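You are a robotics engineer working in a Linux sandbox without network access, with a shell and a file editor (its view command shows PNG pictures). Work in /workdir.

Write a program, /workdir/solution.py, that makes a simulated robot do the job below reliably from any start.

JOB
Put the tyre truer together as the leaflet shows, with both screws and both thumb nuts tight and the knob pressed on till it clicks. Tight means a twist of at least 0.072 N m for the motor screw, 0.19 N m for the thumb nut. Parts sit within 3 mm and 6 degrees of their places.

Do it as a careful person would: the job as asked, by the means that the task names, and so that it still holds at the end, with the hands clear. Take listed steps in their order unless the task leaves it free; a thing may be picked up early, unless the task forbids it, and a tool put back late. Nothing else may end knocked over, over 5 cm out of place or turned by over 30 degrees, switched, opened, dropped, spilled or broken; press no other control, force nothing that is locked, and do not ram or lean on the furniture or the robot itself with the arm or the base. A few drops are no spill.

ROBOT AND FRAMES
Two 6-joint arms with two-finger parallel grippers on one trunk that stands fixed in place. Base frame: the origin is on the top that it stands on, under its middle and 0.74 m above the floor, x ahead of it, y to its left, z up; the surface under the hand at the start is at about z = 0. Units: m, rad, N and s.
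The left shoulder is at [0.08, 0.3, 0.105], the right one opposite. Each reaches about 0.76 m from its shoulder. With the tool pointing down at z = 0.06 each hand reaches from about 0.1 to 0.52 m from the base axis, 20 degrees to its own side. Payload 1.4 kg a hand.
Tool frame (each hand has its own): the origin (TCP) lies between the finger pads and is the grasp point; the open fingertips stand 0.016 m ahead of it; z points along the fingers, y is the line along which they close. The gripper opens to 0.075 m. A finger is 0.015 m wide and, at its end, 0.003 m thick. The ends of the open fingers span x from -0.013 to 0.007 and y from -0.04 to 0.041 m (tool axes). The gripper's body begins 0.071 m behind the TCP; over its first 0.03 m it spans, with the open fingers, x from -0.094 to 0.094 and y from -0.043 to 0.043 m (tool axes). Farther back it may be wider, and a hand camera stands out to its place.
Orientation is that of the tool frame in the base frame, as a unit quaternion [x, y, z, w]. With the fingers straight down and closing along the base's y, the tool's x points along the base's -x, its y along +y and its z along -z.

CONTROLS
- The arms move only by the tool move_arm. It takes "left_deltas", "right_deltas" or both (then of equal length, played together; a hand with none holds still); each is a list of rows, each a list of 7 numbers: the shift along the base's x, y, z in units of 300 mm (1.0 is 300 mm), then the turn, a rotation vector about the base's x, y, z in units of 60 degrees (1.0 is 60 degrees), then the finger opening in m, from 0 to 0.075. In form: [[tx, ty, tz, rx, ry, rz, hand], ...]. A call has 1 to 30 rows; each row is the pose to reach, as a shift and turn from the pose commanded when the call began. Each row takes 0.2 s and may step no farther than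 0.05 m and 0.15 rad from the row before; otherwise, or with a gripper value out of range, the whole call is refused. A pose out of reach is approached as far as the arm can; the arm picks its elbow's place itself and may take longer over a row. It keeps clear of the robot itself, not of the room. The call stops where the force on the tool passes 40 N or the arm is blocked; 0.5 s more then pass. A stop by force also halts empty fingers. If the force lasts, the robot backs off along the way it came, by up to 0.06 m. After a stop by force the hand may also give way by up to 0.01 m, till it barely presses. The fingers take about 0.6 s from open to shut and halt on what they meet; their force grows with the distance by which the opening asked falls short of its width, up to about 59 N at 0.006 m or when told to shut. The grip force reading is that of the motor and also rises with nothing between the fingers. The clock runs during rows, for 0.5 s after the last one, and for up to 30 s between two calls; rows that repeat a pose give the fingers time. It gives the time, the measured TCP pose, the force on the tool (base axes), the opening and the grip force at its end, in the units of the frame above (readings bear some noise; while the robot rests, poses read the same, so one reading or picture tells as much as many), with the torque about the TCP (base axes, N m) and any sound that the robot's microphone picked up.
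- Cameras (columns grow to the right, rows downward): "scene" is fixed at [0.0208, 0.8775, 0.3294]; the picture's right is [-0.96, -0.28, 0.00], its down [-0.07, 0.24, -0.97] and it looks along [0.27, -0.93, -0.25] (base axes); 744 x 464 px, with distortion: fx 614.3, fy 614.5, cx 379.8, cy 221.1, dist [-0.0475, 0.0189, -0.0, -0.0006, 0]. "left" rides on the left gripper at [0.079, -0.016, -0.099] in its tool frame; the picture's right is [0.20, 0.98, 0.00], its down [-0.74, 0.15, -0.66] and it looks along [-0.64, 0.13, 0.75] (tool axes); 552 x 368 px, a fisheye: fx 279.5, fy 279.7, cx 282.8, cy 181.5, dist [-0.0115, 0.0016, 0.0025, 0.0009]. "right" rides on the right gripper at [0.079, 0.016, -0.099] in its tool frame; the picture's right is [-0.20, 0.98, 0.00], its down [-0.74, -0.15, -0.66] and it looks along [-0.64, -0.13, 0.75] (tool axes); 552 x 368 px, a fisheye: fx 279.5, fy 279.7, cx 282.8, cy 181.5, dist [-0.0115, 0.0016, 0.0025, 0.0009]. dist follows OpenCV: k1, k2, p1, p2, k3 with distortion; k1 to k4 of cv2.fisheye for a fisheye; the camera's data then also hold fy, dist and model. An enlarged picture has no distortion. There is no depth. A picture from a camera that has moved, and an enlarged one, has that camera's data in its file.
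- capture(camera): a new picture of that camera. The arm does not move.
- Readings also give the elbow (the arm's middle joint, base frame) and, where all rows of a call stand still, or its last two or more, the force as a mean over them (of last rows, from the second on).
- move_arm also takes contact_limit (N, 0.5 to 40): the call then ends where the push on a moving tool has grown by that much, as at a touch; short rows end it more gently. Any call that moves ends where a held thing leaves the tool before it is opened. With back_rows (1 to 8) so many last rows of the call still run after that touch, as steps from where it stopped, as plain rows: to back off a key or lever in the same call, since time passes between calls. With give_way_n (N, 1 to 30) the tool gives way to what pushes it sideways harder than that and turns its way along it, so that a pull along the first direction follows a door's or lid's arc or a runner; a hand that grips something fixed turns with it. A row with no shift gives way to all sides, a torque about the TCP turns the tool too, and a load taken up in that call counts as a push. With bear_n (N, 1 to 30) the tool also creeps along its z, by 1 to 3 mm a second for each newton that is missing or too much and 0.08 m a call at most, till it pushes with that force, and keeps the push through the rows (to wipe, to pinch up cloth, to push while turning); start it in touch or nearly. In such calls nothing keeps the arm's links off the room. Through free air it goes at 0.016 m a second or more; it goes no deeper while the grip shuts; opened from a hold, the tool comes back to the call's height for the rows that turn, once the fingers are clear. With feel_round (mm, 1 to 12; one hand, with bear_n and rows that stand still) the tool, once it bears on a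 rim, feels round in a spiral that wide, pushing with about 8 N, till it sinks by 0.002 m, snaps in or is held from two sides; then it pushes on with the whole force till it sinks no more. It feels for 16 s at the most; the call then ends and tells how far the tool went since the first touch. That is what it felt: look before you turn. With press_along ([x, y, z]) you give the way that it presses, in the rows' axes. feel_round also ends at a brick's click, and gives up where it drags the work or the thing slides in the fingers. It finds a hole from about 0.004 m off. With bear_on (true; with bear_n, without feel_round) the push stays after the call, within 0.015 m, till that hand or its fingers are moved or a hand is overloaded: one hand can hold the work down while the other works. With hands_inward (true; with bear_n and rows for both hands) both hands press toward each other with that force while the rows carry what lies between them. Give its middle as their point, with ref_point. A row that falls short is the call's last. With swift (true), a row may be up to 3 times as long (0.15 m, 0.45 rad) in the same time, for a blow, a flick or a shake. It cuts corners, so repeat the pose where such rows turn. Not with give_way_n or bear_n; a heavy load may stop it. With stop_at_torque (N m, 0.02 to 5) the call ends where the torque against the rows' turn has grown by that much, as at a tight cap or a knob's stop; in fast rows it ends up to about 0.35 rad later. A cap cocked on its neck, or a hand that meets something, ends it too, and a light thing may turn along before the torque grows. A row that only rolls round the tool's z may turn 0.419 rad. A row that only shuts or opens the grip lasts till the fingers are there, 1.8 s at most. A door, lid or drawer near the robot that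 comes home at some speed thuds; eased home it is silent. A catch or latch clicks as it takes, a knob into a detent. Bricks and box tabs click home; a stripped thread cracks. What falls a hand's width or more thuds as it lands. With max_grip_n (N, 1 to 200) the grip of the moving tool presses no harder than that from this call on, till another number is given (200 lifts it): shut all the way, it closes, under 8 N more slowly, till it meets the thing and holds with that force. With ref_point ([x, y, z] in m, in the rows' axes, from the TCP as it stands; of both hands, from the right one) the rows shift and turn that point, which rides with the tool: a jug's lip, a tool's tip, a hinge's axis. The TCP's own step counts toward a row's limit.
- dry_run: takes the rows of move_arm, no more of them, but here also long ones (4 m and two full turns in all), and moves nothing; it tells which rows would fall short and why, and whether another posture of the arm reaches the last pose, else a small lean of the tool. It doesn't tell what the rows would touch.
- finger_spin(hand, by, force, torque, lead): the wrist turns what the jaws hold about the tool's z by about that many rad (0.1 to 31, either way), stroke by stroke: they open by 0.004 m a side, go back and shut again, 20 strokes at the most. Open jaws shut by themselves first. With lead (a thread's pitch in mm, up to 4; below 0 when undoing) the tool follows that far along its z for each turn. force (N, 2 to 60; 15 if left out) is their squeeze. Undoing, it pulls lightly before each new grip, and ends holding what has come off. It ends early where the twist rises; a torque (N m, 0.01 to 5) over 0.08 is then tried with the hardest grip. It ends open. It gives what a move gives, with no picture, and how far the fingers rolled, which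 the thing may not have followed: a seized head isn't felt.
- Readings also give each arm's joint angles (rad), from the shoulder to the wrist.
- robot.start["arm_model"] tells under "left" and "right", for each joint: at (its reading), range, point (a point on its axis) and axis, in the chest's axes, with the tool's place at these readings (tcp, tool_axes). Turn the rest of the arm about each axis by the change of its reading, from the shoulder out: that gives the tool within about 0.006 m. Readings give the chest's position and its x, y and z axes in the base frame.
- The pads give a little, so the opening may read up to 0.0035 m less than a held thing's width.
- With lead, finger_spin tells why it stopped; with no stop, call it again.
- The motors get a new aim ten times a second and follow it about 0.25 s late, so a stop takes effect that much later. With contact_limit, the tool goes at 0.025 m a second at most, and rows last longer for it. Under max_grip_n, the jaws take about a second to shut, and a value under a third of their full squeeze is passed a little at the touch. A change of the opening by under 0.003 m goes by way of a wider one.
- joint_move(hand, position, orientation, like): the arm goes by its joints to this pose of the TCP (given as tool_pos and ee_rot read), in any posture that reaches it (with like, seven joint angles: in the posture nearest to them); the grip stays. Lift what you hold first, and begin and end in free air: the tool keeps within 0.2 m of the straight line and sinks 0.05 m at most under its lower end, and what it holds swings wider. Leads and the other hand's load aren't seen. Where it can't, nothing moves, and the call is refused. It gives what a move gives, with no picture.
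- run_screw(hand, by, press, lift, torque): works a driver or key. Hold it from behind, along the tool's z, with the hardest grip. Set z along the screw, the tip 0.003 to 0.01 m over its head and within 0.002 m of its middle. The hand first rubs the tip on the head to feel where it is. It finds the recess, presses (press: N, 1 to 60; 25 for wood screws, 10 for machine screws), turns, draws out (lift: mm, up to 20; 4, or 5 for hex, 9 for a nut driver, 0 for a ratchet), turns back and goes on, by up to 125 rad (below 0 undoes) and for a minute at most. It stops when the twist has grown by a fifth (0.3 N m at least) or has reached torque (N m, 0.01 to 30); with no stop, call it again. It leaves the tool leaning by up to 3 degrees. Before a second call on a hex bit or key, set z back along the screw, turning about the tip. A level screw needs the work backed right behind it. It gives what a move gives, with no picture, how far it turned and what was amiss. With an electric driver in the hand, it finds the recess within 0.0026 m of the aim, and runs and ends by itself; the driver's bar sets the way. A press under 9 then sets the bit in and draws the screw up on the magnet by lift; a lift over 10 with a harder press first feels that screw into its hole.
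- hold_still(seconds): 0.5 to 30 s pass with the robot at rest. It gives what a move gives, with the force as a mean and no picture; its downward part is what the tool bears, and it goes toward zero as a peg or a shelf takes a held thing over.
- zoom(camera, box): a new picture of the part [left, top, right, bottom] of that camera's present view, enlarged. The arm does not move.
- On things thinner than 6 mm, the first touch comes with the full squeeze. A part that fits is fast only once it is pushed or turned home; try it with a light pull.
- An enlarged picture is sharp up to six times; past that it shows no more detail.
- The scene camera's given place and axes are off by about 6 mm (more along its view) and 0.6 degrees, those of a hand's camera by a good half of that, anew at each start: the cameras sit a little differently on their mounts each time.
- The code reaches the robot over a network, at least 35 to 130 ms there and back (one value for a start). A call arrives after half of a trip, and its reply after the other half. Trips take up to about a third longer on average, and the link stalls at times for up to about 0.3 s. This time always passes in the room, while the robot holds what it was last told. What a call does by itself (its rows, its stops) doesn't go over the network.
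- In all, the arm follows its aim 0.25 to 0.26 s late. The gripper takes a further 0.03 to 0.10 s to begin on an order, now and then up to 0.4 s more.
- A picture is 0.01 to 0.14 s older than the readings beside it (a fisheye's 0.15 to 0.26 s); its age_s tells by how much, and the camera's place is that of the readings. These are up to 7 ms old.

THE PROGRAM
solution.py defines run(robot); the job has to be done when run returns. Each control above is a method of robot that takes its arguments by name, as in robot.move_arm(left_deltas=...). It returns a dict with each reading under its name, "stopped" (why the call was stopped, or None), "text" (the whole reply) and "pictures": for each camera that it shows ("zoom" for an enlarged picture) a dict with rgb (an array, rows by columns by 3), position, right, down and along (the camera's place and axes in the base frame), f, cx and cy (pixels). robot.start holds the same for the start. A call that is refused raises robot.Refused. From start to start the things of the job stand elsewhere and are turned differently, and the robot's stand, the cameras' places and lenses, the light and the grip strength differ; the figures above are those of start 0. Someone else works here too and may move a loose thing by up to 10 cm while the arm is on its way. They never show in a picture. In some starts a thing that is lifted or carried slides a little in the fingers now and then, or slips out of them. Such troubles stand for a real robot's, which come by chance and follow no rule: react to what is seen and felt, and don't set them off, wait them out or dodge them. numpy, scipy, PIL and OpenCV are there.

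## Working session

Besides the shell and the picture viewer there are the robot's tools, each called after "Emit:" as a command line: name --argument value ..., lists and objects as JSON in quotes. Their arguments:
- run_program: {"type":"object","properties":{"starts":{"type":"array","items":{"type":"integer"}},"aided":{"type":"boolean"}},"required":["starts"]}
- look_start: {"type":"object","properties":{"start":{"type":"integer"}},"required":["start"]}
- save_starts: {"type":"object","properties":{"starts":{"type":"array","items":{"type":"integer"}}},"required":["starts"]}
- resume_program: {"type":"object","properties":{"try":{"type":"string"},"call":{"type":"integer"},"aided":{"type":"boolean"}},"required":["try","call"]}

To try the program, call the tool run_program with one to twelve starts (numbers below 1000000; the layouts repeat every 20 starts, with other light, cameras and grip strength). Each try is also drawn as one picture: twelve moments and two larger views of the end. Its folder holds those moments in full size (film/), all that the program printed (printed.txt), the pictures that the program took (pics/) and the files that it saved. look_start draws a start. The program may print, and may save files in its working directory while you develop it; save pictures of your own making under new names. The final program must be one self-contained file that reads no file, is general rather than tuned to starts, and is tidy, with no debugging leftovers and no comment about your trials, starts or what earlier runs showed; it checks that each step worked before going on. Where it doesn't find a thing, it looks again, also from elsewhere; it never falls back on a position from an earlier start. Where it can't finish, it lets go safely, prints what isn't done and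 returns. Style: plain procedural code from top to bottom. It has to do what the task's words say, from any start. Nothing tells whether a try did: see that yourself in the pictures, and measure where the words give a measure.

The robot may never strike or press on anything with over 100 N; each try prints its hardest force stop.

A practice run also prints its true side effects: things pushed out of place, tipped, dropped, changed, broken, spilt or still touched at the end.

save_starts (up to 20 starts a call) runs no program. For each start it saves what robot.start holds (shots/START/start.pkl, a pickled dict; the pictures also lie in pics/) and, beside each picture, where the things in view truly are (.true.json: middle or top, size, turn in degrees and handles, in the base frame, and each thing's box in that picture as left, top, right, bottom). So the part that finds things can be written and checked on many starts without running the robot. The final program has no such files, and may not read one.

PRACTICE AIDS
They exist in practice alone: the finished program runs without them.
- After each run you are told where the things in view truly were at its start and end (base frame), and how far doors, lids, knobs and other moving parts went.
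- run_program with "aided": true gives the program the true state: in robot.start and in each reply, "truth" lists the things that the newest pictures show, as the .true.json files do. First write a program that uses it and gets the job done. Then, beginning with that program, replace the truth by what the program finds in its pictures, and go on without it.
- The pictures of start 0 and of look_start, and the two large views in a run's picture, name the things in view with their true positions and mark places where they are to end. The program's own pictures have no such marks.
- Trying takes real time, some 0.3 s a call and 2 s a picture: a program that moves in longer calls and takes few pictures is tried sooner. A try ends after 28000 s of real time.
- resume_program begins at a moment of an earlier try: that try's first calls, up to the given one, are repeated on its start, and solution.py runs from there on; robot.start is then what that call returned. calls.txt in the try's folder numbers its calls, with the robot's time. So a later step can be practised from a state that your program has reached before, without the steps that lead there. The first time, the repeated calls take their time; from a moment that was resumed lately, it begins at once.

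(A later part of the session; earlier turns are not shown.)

```bash
cd /workdir; grep -E "found screw|PLAN|TROUBLE|look screw|gripped|DROP" runs/038_start10/log.txt | cut -c1-150; echo; grep -E "found screw|PLAN|TROUBLE|look screw|gripped|DROP" runs/038_start11/log.txt | cut -c1-150 | head -24;  grep -E "found " runs/038_start[0135]/log.txt | awk '$1>300 || 1' | cut -c1-140 | grep -vE ":1[0-9][0-9] "
```

```text
200 found screw 0.82 (array([318.03, 214.05,   6.  ]), 0, 0)
202 found screw 0.67 (array([464.28, -71.48,   6.  ]), 0, 0)
211 PLAN motor left 1 0.2 0.3 stage False t 93.6
239   gripped motor 52.4 54.2
297 PLAN screw left 0 0.0 1.5 stage False t 144.5
303     look screw [-0.13  0.74 -0.   -0.    0.    0.  ] 0.94 True
312     look screw [-0.3  -0.09 -0.   -0.   -0.    0.  ] 0.95 True
314   gripped screw 7.7 54.4
326 DROP
326 TROUBLE the screw slipped in the fingers
431 found screw 0.69 (array([312.99, 215.38,   6.  ]), 0, 0)
435 found screw 0.67 (array([464.25, -71.52,   6.  ]), 0, 0)
436 PLAN screw left 2 0.1 1.9 stage False t 238.9
452     look screw [ 4.    1.25 -0.   -0.   -0.    0.  ] 0.51 True
458     look screw [-0.03  0.84 -0.    0.    0.    0.  ] 0.51 True
463     look screw [ 0.26  0.44 -0.    0.   -0.   -0.  ] 0.46 True
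465   gripped screw 2.5 54.0
466 TROUBLE the fingers did not grip the screw
592 found screw 0.68 (array([464.2 , -71.53,   6.  ]), 0, 0)
600 found screw 0.68 (array([312.32, 215.85,   6.  ]), 0, 0)
602 PLAN screw right 0 0.6 1.6 stage False t 358.7
614     look screw [-0.16 -0.25 -0.    0.   -0.   -0.  ] 0.94 True
620     look screw [-0.05 -0.   -0.    0.    0.   -0.  ] 0.92 True
624   gripped screw 7.7 54.1
662 PLAN screw left 1 0.1 2.0 stage False t 411.8
668     look screw [-3.42 -0.5  -0.   -0.   -0.    0.  ] 0.38 True
668 TROUBLE the screw is not where it was
750 found screw 0.67 (array([312.33, 215.82,   6.  ]), 0, 0)
751 PLAN screw left 3 0.2 2.5 stage False t 494.8
760     look screw [-3.73 -3.67  0.    0.   -0.   -0.  ] 0.26 True
760 TROUBLE the screw is not where it was
835 found screw 0.69 (array([312.36, 215.82,   6.  ]), 0, 0)
836 PLAN screw left 4 0.2 2.6 stage False t 587.7
850     look screw [ 2.84  0.06  0.   -0.    0.   -0.  ] 0.56 True
857     look screw [ 0.07  0.55 -0.   -0.    0.   -0.  ] 0.62 True
861     look screw [ 0.15  0.19 -0.   -0.    0.   -0.  ] 0.6 True
863   gripped screw 2.5 53.7
864 TROUBLE the fingers did not grip the screw
954 found screw 0.64 (array([319.13, 205.44,   8.3 ]), 123, 78)
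956 PLAN screw left 10 3.3 1.2 stage [195.52  85.2    6.  ] t 703.5
972     look screw [-0.35  1.43 -0.    2.35 -3.48 20.64] 0.59 True
981     look screw [ -4.35   3.1   -0.    -7.97  12.5  -72.81] 0.63 True
987     look screw [ 0.21  2.18 -0.    2.83 -4.69 26.9 ] 0.52 True
992     look screw [-0.14  0.86 -0.    6.57 -9.85 58.14] 0.51 True
997     look screw [-0.14 -0.2  -0.    7.23 -9.53 58.78] 0.55 True
999   gripped screw 0.0 37.7
1001 TROUBLE the fingers did not grip the screw
1098 found screw 0.71 (array([311.51, 196.83,   8.3 ]), 111, 78)
1105 PLAN screw left 12 0.8 0.3 stage [261.8  253.65   8.3 ] t 818.2
1121     look screw [ 2.76 -1.54 -0.   -0.11  0.29 -1.54] 0.37 True
1121 TROUBLE the screw is not where it was

200 found screw 0.85 (array([265.36,   8.4 ,   6.  ]), 0, 0)
203 found screw 0.82 (array([383.55, 273.38,   6.  ]), 0, 0)
212 PLAN motor left 1 0.1 0.3 stage False t 93.2
231   gripped motor 52.5 52.0
293 PLAN screw left 0 0.1 1.8 stage False t 136.0
298     look screw [ 0.32  0.06 -0.   -0.    0.   -0.  ] 0.92 True
306     look screw [-0.07 -0.04 -0.    0.    0.   -0.  ] 0.89 True
309   gripped screw 7.8 51.9
322 DROP
322 TROUBLE the screw slipped in the fingers
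431 found screw 0.81 (array([383.63, 273.36,   6.  ]), 0, 0)
436 found screw 0.72 (array([267.34, -38.53,   8.3 ]), 90, 78)
437 PLAN screw left 2 0.1 2.2 stage False t 232.3
454     look screw [-0.08 -2.73  0.   -0.   -0.    0.  ] 0.0 True
454 TROUBLE the screw is not where it was
590 found screw 0.75 (array([399.38, 227.54,   8.3 ]), -66, 78)
598 found screw 0.72 (array([267.19, -38.49,   8.3 ]), 90, 78)
607 PLAN screw left 11 0.1 0.4 stage [210.91   5.63   8.3 ] t 342.4
621     look screw [ -0.26  -0.19  -0.     3.58  -9.69 -50.75] 0.69 True
628     look screw [ 0.04  0.06 -0.   -1.    2.87 14.92] 0.86 True
631   gripped screw 7.8 52.0
656 PLAN screw right 10 1.1 1.2 stage [227.19  11.58   6.  ] t 395.2
665     look screw [-0.73  0.65  0.   -4.79  7.86 45.22] 0.94 True
673     look screw [ 0.39 -0.64 -0.   -0.57  0.88  5.12] 0.92 True
runs/038_start0/log.txt:200 found screw 0.77 (array([298.48, 355.24,   6.  ]), 0, 0)
runs/038_start0/log.txt:548 found bed 0.76 [384.98  77.35   6.  ]
runs/038_start0/log.txt:552 found motor 0.85 (array([385.59, 240.22,   6.  ]), 160, 0)
runs/038_start0/log.txt:556 found block 0.72 (array([ 275.82, -174.48,    6.  ]), -25, 0)
runs/038_start0/log.txt:559 found spindle 0.66 (array([ 437.74, -116.16,    5.68]), -26, 0)
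runs/038_start0/log.txt:565 found clamp 0.79 (array([289.71,  95.91,   6.09]), -122, 0)
runs/038_start0/log.txt:567 found knob 0.76 (array([310.74, 205.3 ,  12.23]), 0, 0)
runs/038_start0/log.txt:571 found nut 0.86 (array([ 363.78, -222.02,    6.  ]), 0, 0)
runs/038_start0/log.txt:576 found nut 0.64 (array([ 489.33, -107.76,    6.  ]), 0, 0)
runs/038_start0/log.txt:581 found screw 0.84 (array([469.78, 154.17,   6.  ]), 0, 0)
runs/038_start0/log.txt:584 found screw 0.79 (array([295.95, 356.19,   6.  ]), 0, 0)
runs/038_start1/log.txt:200 found screw 0.83 (array([ 193.66, -187.92,    6.  ]), 0, 0)
runs/038_start1/log.txt:555 found bed 0.71 [331.23 -73.24   6.  ]
runs/038_start1/log.txt:557 found motor 0.45 (array([ 213.63, -105.55,    6.  ]), -117, 0)
runs/038_start1/log.txt:559 found block 0.89 (array([ 226.04, -360.74,    6.  ]), -66, 0)
runs/038_start1/log.txt:561 found spindle 0.68 (array([ 437.85, -340.81,    5.73]), 174, 0)
runs/038_start1/log.txt:567 found clamp 0.77 (array([ 426.18, -146.73,    6.  ]), -102, 0)
runs/038_start1/log.txt:569 found knob 0.75 (array([169.07, -84.82,   6.51]), 0, 3)
runs/038_start1/log.txt:579 found nut 0.88 (array([219.34,  -8.74,   6.  ]), 0, 0)
runs/038_start1/log.txt:588 found nut 0.82 (array([ 349.09, -204.16,    6.  ]), 0, 0)
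runs/038_start1/log.txt:597 found screw 0.82 (array([263.06, 245.05,   6.  ]), 0, 0)
runs/038_start1/log.txt:605 found screw 0.67 (array([ 329.73, -159.18,    8.3 ]), -93, 78)
runs/038_start3/log.txt:563 found bed 0.76 [371.3  -24.85   6.  ]
runs/038_start3/log.txt:566 found motor 0.83 (array([288.47, 232.89,   6.  ]), -28, 0)
runs/038_start3/log.txt:571 found block 0.38 (array([ 427.68, -214.67,    7.4 ]), -177, 7)
runs/038_start3/log.txt:582 found spindle 0.29 (array([211.55, 146.74,   5.45]), 66, 7)
runs/038_start3/log.txt:588 found clamp 0.86 (array([ 266.01, -237.17,    6.  ]), -47, 0)
runs/038_start3/log.txt:590 found knob 0.84 (array([212.76, 143.28,   6.  ]), 0, 0)
runs/038_start3/log.txt:595 found nut 0.86 (array([494.46, -14.98,   6.  ]), 0, 0)
runs/038_start3/log.txt:601 found nut 0.82 (array([ 224.69, -137.92,    6.  ]), 0, 0)
runs/038_start3/log.txt:606 found screw 0.82 (array([502.97,  84.12,   6.  ]), 0, 0)
runs/038_start3/log.txt:611 found screw 0.46 (array([ 539.05, -231.29,    0.47]), -1, 25)
runs/038_start5/log.txt:543 found bed 0.75 [328.19  72.19   6.  ]
runs/038_start5/log.txt:544 found motor 0.29 (array([ 260.51, -217.59,    6.  ]), -116, 0)
runs/038_start5/log.txt:545 found block 0.77 (array([424.18, -90.33,   5.52]), -121, 0)
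runs/038_start5/log.txt:547 found spindle 0.28 (array([372.99, 205.48,   4.16]), 119, 1)
runs/038_start5/log.txt:549 found clamp 0.88 (array([ 255.38, -219.98,    6.  ]), -116, 0)
runs/038_start5/log.txt:550 found knob 0.71 (array([413.36, 247.03,   6.  ]), 0, 0)
runs/038_start5/log.txt:553 found nut 0.86 (array([429.96, 188.34,   6.  ]), 0, 0)
runs/038_start5/log.txt:556 found nut 0.83 (array([ 168.58, -183.29,    6.  ]), 0, 1)
runs/038_start5/log.txt:561 found screw 0.71 (array([275.3 , 392.47,   8.3 ]), 81, 78)
runs/038_start5/log.txt:570 found screw 0.71 (array([415.66,  41.66,   8.3 ]), 108, 78)
```

```bash
cd /workdir; ls; wc -l mod/*.py; cat build.py; cat exp/dev.py
```

```text
build.py
data
exp
lib.py
mod
mod_v1
mod_v2
mod_v3
mod_v4
pics
runs
shots
solution.py
src
start0
tmp
  135 mod/a_geom.py
  348 mod/b_see.py
  242 mod/c_arm.py
   70 mod/d_parts.py
  267 mod/e_find.py
  198 mod/f_plan.py
  127 mod/g_move.py
  505 mod/h_work.py
 1892 total
import sys,glob
src=''.join(open(p).read() for p in sorted(glob.glob('/workdir/mod/*.py')))
open('/workdir/lib.py','w').write(src+'\ndef say(*a): pass\ndef keep(*a): pass\n')
if len(sys.argv)>1:
    for e in sys.argv[1:]: src+='\n\n'+open(e).read()
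    open('/workdir/solution.py','w').write(src)
import pickle, time, traceback, os
np.set_printoptions(precision=2, suppress=True, linewidth=200)
LOG = open('log.txt', 'w', buffering=1)
PICF = open('pics.pkl', 'wb')
T0 = time.time()
NP = [0]
def say(*a): print(round(time.time() - T0), *[round(float(x), 2) if isinstance(x, (float, np.floating)) else x for x in a], file=LOG)
def keep(pic, tag, *fits):
    q = {k: v for k, v in pic.items() if k not in ('tone', 'shades', 'rgb')}
    q.update(png=cv2.imencode('.png', pic['rgb'])[1], tag=tag, fits=fits, mount=arms[pic['hand']]['mount'], world=pickle.dumps(world), n=NP[0])
    pickle.dump(q, PICF); PICF.flush(); LOG.write(f'                                   pic {NP[0]} {tag}\n') if tag in ('lost',) else None; NP[0] += 1
class Counting:
    def __init__(self, robot): self.robot, self.n, self.start, self.Refused = robot, 0, robot.start, robot.Refused
    def __getattr__(self, name):
        def call(**k):
            self.n += 1; return getattr(self.robot, name)(**k)
        return call
def checkpoint(name):
    r = link['robot']; r.n += 0
    link['reply'] = r.hold_still(seconds=0.5)
    pickle.dump(dict(arms=arms, mat=mat, world=world), open(name + '.pkl', 'wb')); say('CHECKPOINT', name, 'call', r.n, 't', link['reply']['t'], 'pic', NP[0], 'cpu', time.process_time())
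def restore(robot, path):
    link.update(robot=robot, reply=robot.start); s = pickle.load(open(path, 'rb')); arms.update(s['arms']); mat.update(s['mat']); world.update(s['world'])
final_run = run
main = final_run
def run(robot):
    try: main(Counting(robot))
    except Exception: say(traceback.format_exc())
    say('END t', link['reply']['t'], 'cpu', time.process_time())
```

```bash
cd /workdir; cat mod/a_geom.py mod/b_see.py mod/c_arm.py
```

```text
import cv2
import numpy as np
from scipy.spatial import ConvexHull
from scipy.spatial.transform import Rotation

# ---------------------------------------------------------------- poses and arm kinematics

SIDE = {'left': 1.0, 'right': -1.0}
JOINT_LOW = np.array([-2.5, -1.53, -1.15, -3.107, -1.53, -2.059])
JOINT_HIGH = np.array([2.5, 2.05, 1.479, -0.035, 1.53, 2.059])
FLIP = np.diag([-1.0, 1.0, -1.0])
UP = np.array([0.0, 0.0, 1.0])
MM = 0.001
MAT_Z = 0.006


def rx(a):
    c, s = np.cos(a), np.sin(a)
    return np.array([[1, 0, 0], [0, c, -s], [0, s, c]])


def ry(a):
    c, s = np.cos(a), np.sin(a)
    return np.array([[c, 0, s], [0, 1, 0], [-s, 0, c]])


def rz(a):
    c, s = np.cos(a), np.sin(a)
    return np.array([[c, -s, 0], [s, c, 0], [0, 0, 1]])


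def turn(v):
    return cv2.Rodrigues(np.array(v, float))[0]


def rotvec(R):
    return Rotation.from_matrix(R).as_rotvec()


def pose(R=np.eye(3), p=(0, 0, 0)):
    T = np.eye(4)
    T[:3, :3], T[:3, 3] = R, p
    return T


def inv(T):
    return pose(T[:3, :3].T, -T[:3, :3].T @ T[:3, 3])


def apply(T, P):
    return np.asarray(P) @ T[:3, :3].T + T[:3, 3]


def shifted(T, v):
    return pose(T[:3, :3], T[:3, 3] + v)


def nudge(T, d):
    """T shifted by d[:3] and turned by d[3:] about its own origin, in the outer axes."""
    return pose(turn(d[3:]) @ T[:3, :3], T[:3, 3] + d[:3])


def offset(A, B):
    """The nudge that takes B to A."""
    return np.r_[A[:3, 3] - B[:3, 3], rotvec(A[:3, :3] @ B[:3, :3].T)]


def swung(T, centre, v):
    """T turned by the rotation vector v about a point."""
    R = turn(v)
    return pose(R, centre - R @ centre) @ T


def heading(T):
    return np.arctan2(T[1, 0], T[0, 0])


def tilt(T):
    return np.arccos(np.clip(T[2, 2], -1, 1))


def norm(v):
    return np.linalg.norm(v, axis=-1)


def shoulder(hand):
    return np.array([0.06, 0.3 * SIDE[hand], 0.105])


def chain(hand, a):
    """Tool pose, joint points and joint axes at the joint angles a."""
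    R0, p0 = rz(a[0]), shoulder(hand)
    R1, p1 = R0 @ ry(a[1]), p0 + R0[:, 0] * 0.02
    R2, p2 = R1 @ ry(a[2]), p1 + R1[:, 2] * 0.264
    R3, p3 = R2 @ ry(a[3]), p2 + R2 @ [0.245, 0, 0.06]
    R5, p4 = R3 @ rx(a[4]) @ rz(a[5]), p3 - R3[:, 2] * 0.074
    T = pose(R5 @ FLIP, p4 + R5 @ [-0.044, 0, -0.1665])
    return T, np.array([p0, p1, p2, p3, p4, p4]), np.array([R0[:, 2], R0[:, 1], R0[:, 1], R0[:, 1], R3[:, 0], R5[:, 2]])


def fk(hand, a):
    return chain(hand, a)[0]


def ik(hand, T):
    """Joint angles for a tool pose, or None beyond the arm's length."""
    R5 = T[:3, :3] @ FLIP
    w = T[:3, 3] - R5 @ [-0.044, 0, -0.1665] - shoulder(hand)
    a0 = np.arctan2(w[1], w[0])
    M = rz(-a0) @ R5
    pitch = np.arctan2(M[0, 2], M[2, 2])
    r, z = np.hypot(w[0], w[1]) - 0.02 + 0.074 * np.sin(pitch), w[2] + 0.074 * np.cos(pitch)
    upper, fore = 0.264, np.hypot(0.245, 0.06)
    c = (r * r + z * z - upper ** 2 - fore ** 2) / (2 * upper * fore)
    if abs(c) > 1:
        return None
    a1 = np.arctan2(r, z) - np.arctan2(fore * np.sqrt(1 - c * c), upper + fore * c)
    a2 = np.arccos(c) - np.arctan2(0.245, 0.06)
    return np.array([a0, a1, a2, pitch - a1 - a2, -np.arcsin(np.clip(M[1, 2], -1, 1)), np.arctan2(M[1, 0], M[1, 1])])


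def hand_pose(p, yaw=0.0, lean=0.0, toward=0.0):
    """Fingers down at p, then tipped by lean so that they point along the bearing toward."""
    return pose(rz(toward) @ ry(-lean) @ rz(yaw - toward) @ FLIP, p)


def outward(hand, T):
    """The level direction from the shoulder to a pose."""
    d = (T[:3, 3] - shoulder(hand)) * [1, 1, 0]
    return d / norm(d)


def sideways(hand, T):
    x, y, _ = outward(hand, T)
    return np.array([-y, x, 0])


# ---------------------------------------------------------------- pictures and the mat's grid

GRID = 0.05

link, arms, mat, world = {}, {}, {}, {}


def project(pic, P):
    """Pixels of points given in the camera's axes."""
    return P[..., :2] / np.maximum(P[..., 2:], MM) * pic['f'] + [pic['cx'], pic['cy']]


def tool_of(pic):
    return pic['T'] @ inv(arms[pic['hand']]['mount'])


def sample(img, uv):
    m = uv.reshape(uv.shape[0], -1, 2).astype(np.float32)
    return cv2.remap(img, m[..., 0], m[..., 1], cv2.INTER_LINEAR).reshape(uv.shape[:-1] + img.shape[2:])


def inside(pic, uv, margin=3):
    return ((uv > margin) & (uv < np.array(pic['rgb'].shape[1::-1]) - 1 - margin)).all(-1)


def mat_mask(pic):
    f = cv2.GaussianBlur(pic['rgb'].astype(np.float32), (0, 0), 1.0) + 8
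    green = np.minimum(np.log(f[..., 1] / f[..., 0]) - 0.12, np.log(f[..., 1] / f[..., 2]))
    return ((green > 0.03) & (f[..., 1] > 38)).astype(np.uint8)


def top_view(pic, img, T, corner, size, res, z=MAT_Z):
    """The picture as seen from above on the plane at z; rows run along x, columns along y."""
    K = np.array([[pic['f'], 0, pic['cx']], [0, pic['f'], pic['cy']], [0, 0, 1]])
    H = K @ (inv(T) @ np.array([[0, res, corner[0]], [res, 0, corner[1]], [0, 0, z], [0, 0, 1]]))[:3]
    out = cv2.warpPerspective(img, H, (size[1], size[0]), flags=cv2.INTER_LINEAR | cv2.WARP_INVERSE_MAP)
    out[H[2, 0] * np.arange(size[1]) + H[2, 1] * np.arange(size[0])[:, None] + H[2, 2] < 0.01] = 0
    return out


def grid_points(pic, T):
    """Points on the mat's heavy lines: rays in camera axes, the axis across each line, strength."""
    n, corner = 520, T[:2, 3] - 0.26
    light = top_view(pic, np.log(pic['rgb'][..., :2].astype(np.float32).mean(2) + 10), T, corner, (n, n), MM)
    clear = cv2.erode(top_view(pic, mat_mask(pic), T, corner, (n, n), MM), np.ones((9, 9), np.uint8), borderValue=0) > 0
    rays, axes, power = [], [], []
    for axis, (img, ok) in enumerate([(light, clear), (light.T.copy(), clear.T)]):
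        s = cv2.GaussianBlur(img, (9, 7), sigmaX=3, sigmaY=0.7)
        ridge = np.minimum(s - np.roll(s, 3, 0), s - np.roll(s, -3, 0))
        before, after = np.roll(s, 1, 0), np.roll(s, -1, 0)
        peak = ok & (s > before) & (s >= after) & (ridge > 0.012) & (np.arange(n) % 3 == 0)
        i, j = np.nonzero(peak & (ridge >= cv2.dilate(ridge * ok, np.ones((27, 1), np.uint8))))
        fine = i + 0.5 * (before - after)[i, j] / (before + after - 2 * s)[i, j]
        xy = np.c_[fine, j] if axis == 0 else np.c_[j, fine]
        rays.append(apply(inv(T), np.c_[xy * MM + corner, np.full(len(i), MAT_Z)]))
        axes.append(np.full(len(i), axis))
        power.append(np.minimum(ridge[i, j], 0.08))
    return np.vstack(rays), np.concatenate(axes), np.concatenate(power)


def fit_grid(pic, T, origin):
    """Camera pose near T that puts the heavy lines on the grid through origin, and its information matrix."""
    prior, total = np.diag(np.repeat([0.012 ** -2, 0.06 ** -2], 3)), np.zeros(6)
    coarse = [(8, 0.12), (8, 0.14), (6, 0.17), (5, 0.2), (4, 0.3), (3, 0.3), (2, 0.3), (1, 0.3)]
    fine = [(2, 0.3), (1, 0.3), (0.7, 0.3), (0.5, 0.3), (0.5, 0.3)]
    for stages in (coarse, fine):
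        rays, axis, power = grid_points(pic, T)
        if len(rays) < 60:
            return None
        k = np.arange(len(axis))
        for tolerance, radius in stages:
            v = rays @ T[:3, :3].T
            v *= ((MAT_Z - T[2, 3]) / v[:, 2])[:, None]
            flat = norm(v[:, :2])
            w = power / 0.05 * np.exp(-(flat / max(radius, np.percentile(flat, 30))) ** 4)
            across = (v + T[:3, 3])[k, axis] - origin[axis]
            if not total.any():
                wave = w * np.exp(2j * np.pi * across / GRID)
                phase = np.array([np.angle(wave[axis == a].sum()) for a in (0, 1)]) / (2 * np.pi) * GRID
                T, across = shifted(T, np.r_[-phase, 0]), across - phase[axis]
            error = (across + GRID / 2) % GRID - GRID / 2
            n = np.eye(3)[axis]
            n[:, 2] = -v[k, axis] / v[:, 2]
            J = np.c_[n, np.cross(v, n)]
            sigma = 0.006 * norm(v) * norm(n) * (1 + tolerance / 2)
            w = w / (1 + (error / (tolerance * MM)) ** 2) ** 2 / sigma ** 2
            H = J.T @ (J * w[:, None])
            step = -np.linalg.solve(H + prior, J.T @ (w * error) + prior @ total)
            T, total = nudge(T, step), total + step
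    good = np.abs(error) < MM
    if min((good & (axis == a)).sum() for a in (0, 1)) < 40 or power[good].sum() < 0.6 * power.sum():
        return None
    return T, H


# ---------------------------------------------------------------- solids and their outlines (sizes in mm)

def box(x0, x1, y0, y1, z0, z1, look=''):
    return dict(kind='box', lo=np.array([x0, y0, z0]) * MM, hi=np.array([x1, y1, z1]) * MM, look=look)


def rod(axis, at, a0, a1, r0, r1=None, look=''):
    """A cylinder or cone along one of the axes."""
    return dict(kind='rod', axis=axis, c=np.insert(np.array(at, float), axis, 0) * MM, a=(a0 * MM, a1 * MM),
                r=(r0 * MM, (r0 if r1 is None else r1) * MM), look=look)


def hole(at, z, r):
    return dict(kind='hole', c=np.array([*at, z]) * MM, r=r * MM, look='')


def line(a, b):
    return dict(kind='line', a=np.array(a) * MM, b=np.array(b) * MM, look='')


def hull(points):
    """A convex solid whose outline is not used."""
    points = np.array(points) * MM
    return dict(kind='hull', points=points, planes=np.unique(ConvexHull(points).equations.round(6), axis=0), look='')


def moved(model, T):
    """Boxes, rods and holes at an upright pose that is turned by whole quarters."""
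    out = []
    for solid in map(dict, model):
        if solid['kind'] == 'box':
            solid['lo'], solid['hi'] = np.sort(apply(T, [solid['lo'], solid['hi']]), 0)
        else:
            solid['c'] = apply(T, solid['c'])
        if solid['kind'] == 'rod':
            way = T[:3, solid['axis']]
            k = solid['axis'] = int(np.abs(way).argmax())
            solid['a'], solid['r'] = zip(*sorted(zip(np.array(solid['a']) * way[k] + solid['c'][k], solid['r'])))
            solid['c'][k] = 0
        out.append(solid)
    return out


def corners(solid):
    """Points that span a solid."""
    if solid['kind'] == 'box':
        return np.where(np.indices((2, 2, 2)).reshape(3, -1).T, solid['hi'], solid['lo'])
    if solid['kind'] == 'rod':
        E, k, t = np.eye(3), solid['axis'], np.arange(16)[:, None] * np.pi / 8
        ring = np.cos(t) * E[(k + 1) % 3] + np.sin(t) * E[(k + 2) % 3]
        return np.vstack([solid['c'] + a * E[k] + r * ring for a, r in zip(solid['a'], solid['r'])])
    return solid.get('points', np.zeros((0, 3)))


def span(model):
    return np.vstack([corners(solid) for solid in model])


def distance(solid, P):
    """How far points lie outside a solid."""
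    if solid['kind'] == 'box':
        d = np.maximum(solid['lo'] - P, P - solid['hi'])
    elif solid['kind'] == 'rod':
        k = solid['axis']
        d = np.c_[norm(np.delete(P - solid['c'], k, 1)) - max(solid['r']),
                  np.maximum(solid['a'][0] - P[:, k], P[:, k] - solid['a'][1])]
    elif solid['kind'] == 'hull':
        return (P @ solid['planes'][:, :3].T + solid['planes'][:, 3]).max(1)
    else:
        return np.full(len(P), np.inf)
    return norm(np.maximum(d, 0)) + np.minimum(d.max(1), 0)


def paint(img, pic, model, O, value, grow=0.0):
    """Fill in where the picture shows a model."""
    for solid in model:
        P = apply(inv(pic['T']) @ O, corners(solid))
        P = P[P[:, 2] > 0.005]
        if len(P) > 2:
            rim = cv2.convexHull(np.clip(project(pic, P), -9999, 9999).round().astype(np.int32))
            cv2.fillConvexPoly(img, rim, value)
            cv2.polylines(img, [rim], True, value, int(np.clip(2 * grow * pic['f'] / P[:, 2].mean(), 1, 99)))


def spaced(length, gap, least=1):
    n = max(least, int(length / gap + 0.4137))
    return (np.arange(n)[:, None] + 0.5) / n


def outline(solid, eye, gap):
    """Points and tangents of those edges of a solid that face the eye."""
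    E, points, tangents = np.eye(3), [np.zeros((0, 3))], [np.zeros((0, 3))]

    def segment(a, b):
        u = spaced(norm(b - a), gap)
        points.append(a + u * (b - a))
        tangents.append(np.tile((b - a) / norm(b - a), (len(u), 1)))

    def circle(centre, axis, r, facing):
        t = 2 * np.pi * spaced(2 * np.pi * r, gap, 16)
        n = np.cos(t) * E[(axis + 1) % 3] + np.sin(t) * E[(axis + 2) % 3]
        n = n[facing(centre + r * n, n)]
        points.append(centre + r * n)
        tangents.append(np.cross(E[axis], n))

    if solid['kind'] == 'line':
        segment(solid['a'], solid['b'])
    elif solid['kind'] == 'hole' and eye[2] > solid['c'][2]:
        circle(solid['c'], 2, solid['r'], lambda p, n: np.ones(len(p), bool))
    elif solid['kind'] == 'box':
        ends, front = np.array([solid['lo'], solid['hi']]), np.array([eye < solid['lo'], eye > solid['hi']])
        for k in range(3):
            i, j = (k + 1) % 3, (k + 2) % 3
            for si, sj in ((0, 0), (0, 1), (1, 0), (1, 1)):
                if front[si, i] or front[sj, j]:
                    corner = ends[si, i] * E[i] + ends[sj, j] * E[j]
                    segment(corner + ends[0, k] * E[k], corner + ends[1, k] * E[k])
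    elif solid['kind'] == 'rod':
        k, (a0, a1), (r0, r1) = solid['axis'], solid['a'], solid['r']
        slope, foot, head = (r0 - r1) / (a1 - a0), solid['c'] + a0 * E[k], solid['c'] + a1 * E[k]
        for centre, r, cap in ((foot, r0, eye[k] < a0), (head, r1, eye[k] > a1)):
            circle(centre, k, r, lambda p, n: cap | (((eye - p) * (n + slope * E[k])).sum(1) > 0))
        v, i, j = eye - foot, (k + 1) % 3, (k + 2) % 3
        c = (r0 - slope * v[k]) / max(np.hypot(v[i], v[j]), 1e-6)
        for t in np.arctan2(v[j], v[i]) + np.arccos(c) * np.array([-1, 1]) if abs(c) < 0.95 else ():
            n = np.cos(t) * E[i] + np.sin(t) * E[j]
            segment(foot + r0 * n, head + r1 * n)
    return np.vstack(points), np.vstack(tangents)


def entry(solid, eye, D, grow=0.0):
    """Where the rays eye + t D first enter a solid; inf for those that miss it."""
    with np.errstate(divide='ignore', invalid='ignore'):
        if solid['kind'] == 'box':
            a, b = (solid['lo'] - grow - eye) / D, (solid['hi'] + grow - eye) / D
            t0, t1 = np.minimum(a, b).max(1), np.maximum(a, b).min(1)
        elif solid['kind'] == 'rod':
            k = solid['axis']
            o, d = np.delete(eye - solid['c'], k), np.delete(D, k, 1)
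            A, B = (d * d).sum(1), d @ o
            root = np.sqrt(B * B - A * (o @ o - (min(solid['r']) + grow) ** 2))
            a, b = (solid['a'][0] - grow - eye[k]) / D[:, k], (solid['a'][1] + grow - eye[k]) / D[:, k]
            t0, t1 = np.maximum((-B - root) / A, np.minimum(a, b)), np.minimum((-B + root) / A, np.maximum(a, b))
        elif solid['kind'] == 'hull':
            rate = D @ solid['planes'][:, :3].T
            t = (grow - solid['planes'] @ np.r_[eye, 1]) / rate
            t0, t1 = np.where(rate < 0, t, -np.inf).max(1), np.where(rate > 0, t, np.inf).min(1)
        else:
            return np.full(len(D), np.inf)
        return np.where((t0 < t1) & (t0 > 0), t0, np.inf)


def hidden(model, O, eye, P, grow):
< truncated lines 386-407 >
..._normals(pic, P, tangent):
    uv = project(pic, P)
    t = project(pic, P + 1e-4 * tangent) - uv
    return uv, np.stack([-t[..., 1], t[..., 0]], -1) / (norm(t)[..., None] + 1e-12)


def tone(pic):
    if 'tone' not in pic:
        pic['tone'] = cv2.GaussianBlur(np.sqrt(pic['rgb'].astype(np.float32) / 255), (0, 0), 0.7)
    return pic['tone']


def find_edges(pic, uv, normal, reach):
    """Offset along its normal, in pixels, and strength of the likeliest edge near each point."""
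    s = np.arange(-reach - 1.5, reach + 1.75, 0.5)
    along = np.c_[-normal[:, 1], normal[:, 0]]
    spots = (uv[:, None, None] + s[:, None, None] * normal[:, None, None]
             + np.array([-2.0, 0, 2.0])[:, None] * along[:, None, None])
    profile = sample(tone(pic), spots).mean(2)
    step, s = norm(profile[:, 4:] - profile[:, :-4]), s[2:-2]
    peak = np.zeros_like(step, bool)
    peak[:, 1:-1] = (step[:, 1:-1] > step[:, :-2]) & (step[:, 1:-1] >= step[:, 2:])
    score = np.where(peak, np.sqrt(step) * np.exp(-0.5 * (s / (0.7 * reach)) ** 2), 0)
    j, k = np.clip(score.argmax(1), 1, len(s) - 2), np.arange(len(uv))
    a, b, c = step[k, j - 1], step[k, j], step[k, j + 1]
    return s[j] + 0.25 * np.clip((a - c) / np.minimum(a + c - 2 * b, -1e-6), -2, 2), np.where(score.max(1) > 0, b, 0)


def fit_edges(pics, model, O, spread, reaches=(2, 1.4, 1, 0.7, 0.5, 0.4), others=(), gap=MM, anchor=None):
    """Pose of a model near O from its edges, and the share of them that the pictures bear out.

    spread: how far (m, rad; outer axes) the pose may be from the anchor. reaches: search widths in mm.
    """
    anchor = O if anchor is None else anchor
    prior, share = np.diag(np.maximum(spread, 1e-7) ** -2.0), 0.0
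    for stage, reach in enumerate(reaches):
        if stage % 3 == 0:
            edges = [seen_edges(pic, model, O, others, gap) for pic in pics]
        H, g, found = prior.copy(), -prior @ offset(O, anchor), []
        for pic, (P, tangent) in zip(pics, edges):
            if len(P) < 4:
                continue
            M = inv(pic['T']) @ O
            Q = apply(M, P)
            uv, normal = image_normals(pic, Q, tangent @ M[:3, :3].T)
            scale = pic['f'] / np.median(Q[:, 2])
            width = max(reach * MM * scale, 2.0)
            error, strength = find_edges(pic, uv, normal, width)
            push = np.c_[normal, -(normal * Q[:, :2]).sum(1) / Q[:, 2]] * (pic['f'] / Q[:, 2:]) @ pic['T'][:3, :3].T
            J = np.c_[push, np.cross(P @ O[:3, :3].T, push)]
            w = np.clip((strength - 0.02) / 0.1, 0, 1) / (1 + (error / (0.35 * width)) ** 2) ** 2
            w /= 1 + (0.25 * MM * scale) ** 2
            H, g = H + J.T @ (J * w[:, None]), g + J.T @ (w * error)
            found.append((strength > 0.03) & (np.abs(error) < max(0.25 * MM * scale, 1.0)))
        if not found:
            return O, 0.0
        O, share = nudge(O, np.linalg.solve(H, g)), np.concatenate(found).sum() / max(sum(map(len, found)), 25)
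    return O, share


def search_edges(pics, model, poses, others=(), gap=MM, blur=0.4):
    """Of many poses close together, the one whose outline lies best on the pictures' edges."""
    stack, score = np.array(poses), np.zeros(len(poses))
    middle = poses[np.argmin(norm(stack[:, :3, 3] - stack[:, :3, 3].mean(0)))]
    for pic in pics:
        P, tangent = seen_edges(pic, model, middle, others, gap)
        if len(P) < 4:
            continue
        M = inv(pic['T']) @ middle
        normal = image_normals(pic, apply(M, P), tangent @ M[:3, :3].T)[1]
        width = max(blur * MM * pic['f'] / np.median(apply(M, P)[:, 2]), 1.0)
        img = cv2.GaussianBlur(tone(pic), (0, 0), 0.6 * width)
        M = inv(pic['T']) @ stack
        uv = project(pic, P @ M[:, :3, :3].transpose(0, 2, 1) + M[:, None, :3, 3])
        contrast = norm(sample(img, uv + width * normal) - sample(img, uv - width * normal))
        score += (np.sqrt(np.minimum(contrast, 0.3)) * inside(pic, uv, width + 1)).sum(1)
    return poses[int(score.argmax())]


# ---------------------------------------------------------------- the arms and where they truly are

OPEN = 0.075
FISHEYE_SIZE = (552, 368)
# Errors of one arm: joint offsets, joint sag per N m, shift and turn of its foot, shift and turn of its tool.
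ARM_SPREAD = np.r_[[0.03] * 6, 0.004, 0.008, 0.02, 0.02, [0.003] * 3, [0.004] * 3, [0.002] * 3, [0.008] * 3]
MAT_SPREAD = np.array([0.025, 0.025, 0.03])
FIX_NOISE = np.diag(np.repeat([0.6 * MM, 0.002], 3) ** 2)
TIP_LINES = [((5.25, -0.05, 15.5), (-5.67, -0.2, 14.85)), ((-5.67, -0.2, 14.85), (-27.1, 0.35, -9)),
             ((6, 2.92, 14), (6, 7.09, -9)), ((5.25, 1.35, 16.5), (5.25, 2.55, 16.4))]
FINGER = [(16.5, -6, 5.5, 2.6), (-9, -27, 8, 7.1), (-50, -80, 9, 24)]


class Trouble(Exception):
    """A step that cannot be done as things stand."""


def connect(robot):
    link.update(robot=robot, reply=robot.start, heard='')
    world.update(board=None, bed=None, fitted=[], loose=[], placed=None, released=None, failed=[], choice=None)
    mat.update(origin=None, errors=np.zeros(2 * len(ARM_SPREAD) + 3), fixes=[],
               doubt=np.diag(np.r_[ARM_SPREAD, ARM_SPREAD, MAT_SPREAD] ** 2))
    for hand in SIDE:
        pic = robot.start['pictures'][hand]
        u, _, v = np.linalg.svd(np.array([pic['right'], pic['down'], pic['along']]).T)
        arms[hand] = dict(aim=read_pose(hand), jaws=OPEN, lens=(pic['f'], pic['cx'], pic['cy']), trim=np.zeros(6),
                          mount=inv(read_pose(hand)) @ pose(u @ v, pic['position']), fixed_at=np.zeros(6),
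                          lead=np.zeros(6), side=1, load=None, parked=False)


def reading(hand, name):
    return np.array(link['reply'][hand + '_' + name])


def read_pose(hand):
    return pose(Rotation.from_quat(reading(hand, 'ee_rot')).as_matrix(), reading(hand, 'tool_pos'))


def gravity_load(hand, a):
    """Torques that the arm's weight puts on the four joints that sag."""
    T, at, axis = chain(hand, a)
    masses = [(1.5, (at[1] + at[2]) / 2), (1.0, (at[2] + at[3]) / 2), (0.4, at[3]), (1.0, 0.6 * at[4] + 0.4 * T[:3, 3])]
    return np.array([sum(9.8 * m * (axis[j, 1] * (p - at[j])[0] - axis[j, 0] * (p - at[j])[1]) for m, p in masses[j - 1:])
                     for j in (1, 2, 3, 4)])


def arm_errors(hand):
    """One arm's share of the estimated errors: its joints', the pose of its foot and that of its tool."""
    e, m = mat['errors'][(hand == 'right') * len(ARM_SPREAD):], mat['errors'][-3:]
    foot = pose(rz(m[2]), [m[0], m[1], 0]) @ shifted(swung(np.eye(4), shoulder(hand), e[13:16]), e[10:13])
    return e[:6], e[6:10], foot, nudge(np.eye(4), e[16:22])


def true_pose(hand, a):
    """Where the tool is at the read angles a, and how that pose depends on the errors."""
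    (bias, sag, foot, tool), load = arm_errors(hand), gravity_load(hand, a)
    T, at, axis = chain(hand, a + bias + np.r_[0, sag * load, 0])
    T, at, axis = foot @ T @ tool, apply(foot, at), axis @ foot[:3, :3].T
    joints = np.vstack([np.cross(axis, T[:3, 3] - at).T, axis.T])
    whole = np.eye(6)
    whole[:3, 3:] = np.cross(np.eye(3), T[:3, 3] - shoulder(hand)).T
    J, first = np.zeros((6, len(mat['errors']))), (hand == 'right') * len(ARM_SPREAD)
    J[:, first:first + len(ARM_SPREAD)] = np.c_[joints, joints[:, 1:5] * load, whole, np.kron(np.eye(2), T[:3, :3])]
    J[:, -3:] = np.c_[np.eye(6)[:, :2], np.r_[np.cross(UP, T[:3, 3]), UP]]
    return T, J


def angles_for(hand, T):
    """Read joint angles at which the tool truly has the pose T, or None."""
    bias, sag, foot, tool = arm_errors(hand)
    a = ik(hand, inv(foot) @ T @ inv(tool))
    return None if a is None else a - bias - np.r_[0, sag * gravity_load(hand, a - bias), 0]


def spare(hand, T):
    """How far the joint nearest to its limit is from it at the pose T, as it reads and as it truly stands."""
    read = angles_for(hand, T)
    if read is None:
        return -1.0
    bent = fk(hand, read + arm_errors(hand)[0])
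    true = ik(hand, shifted(bent, 0.7 * (fk(hand, read) - bent)[:3, 3]))
    return -1.0 if true is None else min(np.minimum(a - JOINT_LOW, JOINT_HIGH - a).min() for a in (read, true))


def read_angles(hand):
    a = ik(hand, read_pose(hand))
    if a is None:
        q, s = reading(hand, 'joint angles'), SIDE[hand]
        a = np.array([-s * q[0], q[1], q[3] - np.pi / 2, q[4] - np.pi / 2, s * (q[5] - np.pi / 2), s * q[6]])
    return a


def tool_pose(hand):
    """Best estimate of the tool's true pose; near the last fix, that fix decides."""
    a, arm = read_angles(hand), arms[hand]
    near = np.exp(-(norm(a - arm['fixed_at']) / 0.4) ** 2)
    return nudge(true_pose(hand, a)[0], near * arm['trim'])


CELLS = [GRID * np.array([i, j, 0, 0, 0, 0]) for i in (0, -1, 1) for j in (0, -1, 1)]


def solve_errors():
    """Fit the arms' errors to all fixes."""
    A = np.diag(np.r_[ARM_SPREAD, ARM_SPREAD, MAT_SPREAD] ** -2)
    g = -A @ mat['errors']
    for taken in mat['fixes']:
        expected, J = true_pose(taken['hand'], taken['angles'])
        r = offset(taken['camera'] @ inv(arms[taken['hand']]['mount']), expected)
        A, g = A + J.T @ taken['weight'] @ J, g + r @ taken['weight'] @ J
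    mat['doubt'] = np.linalg.inv(A)
    mat['errors'] = mat['errors'] + mat['doubt'] @ g


def learn(hand, T, H):
    """Take in a measured tool pose, whose place is known only to whole cells of the grid."""
    a, noise = read_angles(hand), np.linalg.inv(H) + FIX_NOISE
    expected, J = true_pose(hand, a)
    r = offset(T, expected) + np.array(CELLS)
    misfit = (r @ np.linalg.inv(J @ mat['doubt'] @ J.T + noise) * r).sum(1)
    if misfit.min() > 300:
        return False
    T = nudge(T, CELLS[misfit.argmin()])
    if all(taken['hand'] != hand or norm(taken['angles'] - a) > 0.2 for taken in mat['fixes']):
        mat['fixes'].append(dict(hand=hand, angles=a, camera=T @ arms[hand]['mount'], weight=np.linalg.inv(noise)))
        solve_errors()
        solve_errors()
    residue = offset(T, true_pose(hand, a)[0])
    arms[hand].update(trim=np.linalg.solve(H + np.linalg.inv(4 * FIX_NOISE), H @ residue), fixed_at=a)
    return True


def finger_solids(gap):
    return [hull([(x, s * (y + gap / MM / 2), z) for z, x0, x1, thick in FINGER[i:i + 2] for x in (x0, x1) for y in (0, thick)])
            for s in (-1, 1) for i in (0, 1)]


def place_picture(pic, hand):
    mount = arms[hand]['mount']
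    pic.update(hand=hand, T=tool_pose(hand) @ mount, fingers=finger_solids(max(reading(hand, 'finger_gap'), 0) + MM))
    return pic


def zoom(hand, centre, half):
    """An enlarged picture; centre and half width are slopes from the camera's axis."""
    f, cx, cy = arms[hand]['lens']
    rim = np.array(centre) + half * np.array([[-1, 0], [1, 0], [0, -1], [0, 1]])
    r = np.maximum(norm(rim), 1e-6)[:, None]
    px = rim / r * np.arctan(r) * f + [cx, cy]
    size = FISHEYE_SIZE
    low, high = np.clip(px.min(0), 0, np.array(size) - 40), np.clip(px.max(0), 40, size)
    reply = link['robot'].zoom(camera=hand, box=[float(v) for v in (*low, *high)])
    return place_picture(dict(reply['pictures']['zoom']), hand)


def look_at(hand, p, radius):
    c = apply(inv(tool_pose(hand) @ arms[hand]['mount']), p)
    return zoom(hand, c[:2] / c[2], max(radius / c[2], 0.165))


def fix(hand):
    """A wide picture, with the camera's pose measured on the mat's grid where enough of that shows."""
    pic = zoom(hand, (0, -0.05), 0.8)
    found = fit_grid(pic, pic['T'], np.zeros(2) if mat['origin'] is None else mat['origin'])
    pic['fixed'] = False
    if found:
        T, H = found
        if mat['origin'] is None:
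            mat['origin'] = pic['T'][:2, 3] - T[:2, 3]
            T = shifted(T, np.r_[mat['origin'], 0])
        tool, lever = T @ inv(arms[hand]['mount']), np.eye(6)
        lever[:3, 3:] = np.cross(np.eye(3), T[:3, 3] - tool[:3, 3]).T
        pic['fixed'] = learn(hand, tool, lever.T @ H @ lever + np.eye(6))
    return place_picture(pic, hand)


def fingertip_offset(hand):
    """How far the open fingertips are, in the hand's own picture, from where its mount puts them."""
    mount = arms[hand]['mount']
    tip = apply(inv(mount), [0, 0, 0.008])
    pic = dict(zoom(hand, tip[:2] / tip[2], 0.42), T=mount, fingers=[])
    model = [line(*[(x, s * (y + OPEN / MM / 2), z) for x, y, z in ends]) for s in (-1, 1) for ends in TIP_LINES]
    steps = np.arange(-10.5, 10.6, 0.75) * MM
    tries = [pose(p=mount[:3, :3] @ [x, y, z]) for x in steps for y in steps for z in steps[::2]]
    O = search_edges([pic], model, tries)
    O, share = fit_edges([pic], model, O, [0.005] * 3 + [0] * 3, (0.8, 0.6, 0.4, 0.3), gap=0.5 * MM)
    return O[:3, 3], share


def play(hand, aims, jaws=None, **options):
    """Run through commanded poses, one a row; False if that was cut short."""
    arm = arms[hand]
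    arm.update(jaws=arm['jaws'] if jaws is None else float(np.clip(jaws, 0, OPEN)), parked=False)
    for first in range(0, len(aims), 30):
        part = aims[first:first + 30]
        rows = [[*map(float, offset(T, arm['aim']) / np.repeat([0.3, np.pi / 3], 3)), arm['jaws']] for T in part]
        reply = link['robot'].move_arm(**{hand + '_deltas': rows}, **options)
        link.update(reply=reply, heard=link['heard'] + str(reply.get('heard') or ''))
        arm['aim'] = part[-1]
        if reply.get('heard'): say('HEARD', reply['heard'])  # dev
        if reply['stopped'] or any('out of reach' in key for key in reply):
            say('CUT', reply['stopped'], {k: v for k, v in reply.items() if 'reach' in k}, 'aim', ik(hand, part[-1]), 'read', read_angles(hand))  # dev
            arm['aim'] = read_pose(hand)
            return False
    return True


def between(A, B, step=0.045, angle=0.14):
    """Poses after A, up to B, along a straight line."""
    d = offset(B, A)
    n = int(max(norm(d[:3]) / step, norm(d[3:]) / angle)) + 1
    return [nudge(A, d * i / n) for i in range(1, n + 1)]


def within_reach(hand, T):
    """A commanded pose, tipped outward if the wrist or the elbow could not take it as it is."""
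    for lean in np.arange(0, 0.3, 0.01):
        tipped = swung(T, T[:3, 3], -lean * sideways(hand, T))
        a = ik(hand, tipped)
        if a is not None and a[2] > JOINT_LOW[2] - 0.05 and a[3] < JOINT_HIGH[3]:
            return tipped
    return T


def glide(hand, stops, jaws=None, step=0.045, **options):
    """Run in straight lines through commanded poses."""
    stops = [arms[hand]['aim'], *[within_reach(hand, T) for T in stops]]
    return play(hand, [T for A, B in zip(stops, stops[1:]) for T in between(A, B, step)], jaws, **options)


def command(hand, T):
    """The command that stands for a true pose, with the lead that the arm has been found to need here."""
    a = angles_for(hand, T)
    if a is None:
        raise Trouble('a pose is out of reach')
    return nudge(fk(hand, a), arms[hand]['lead'])


def set_jaws(hand, jaws, rows=3, **options):
    play(hand, [arms[hand]['aim']] * rows, jaws, **options)
```

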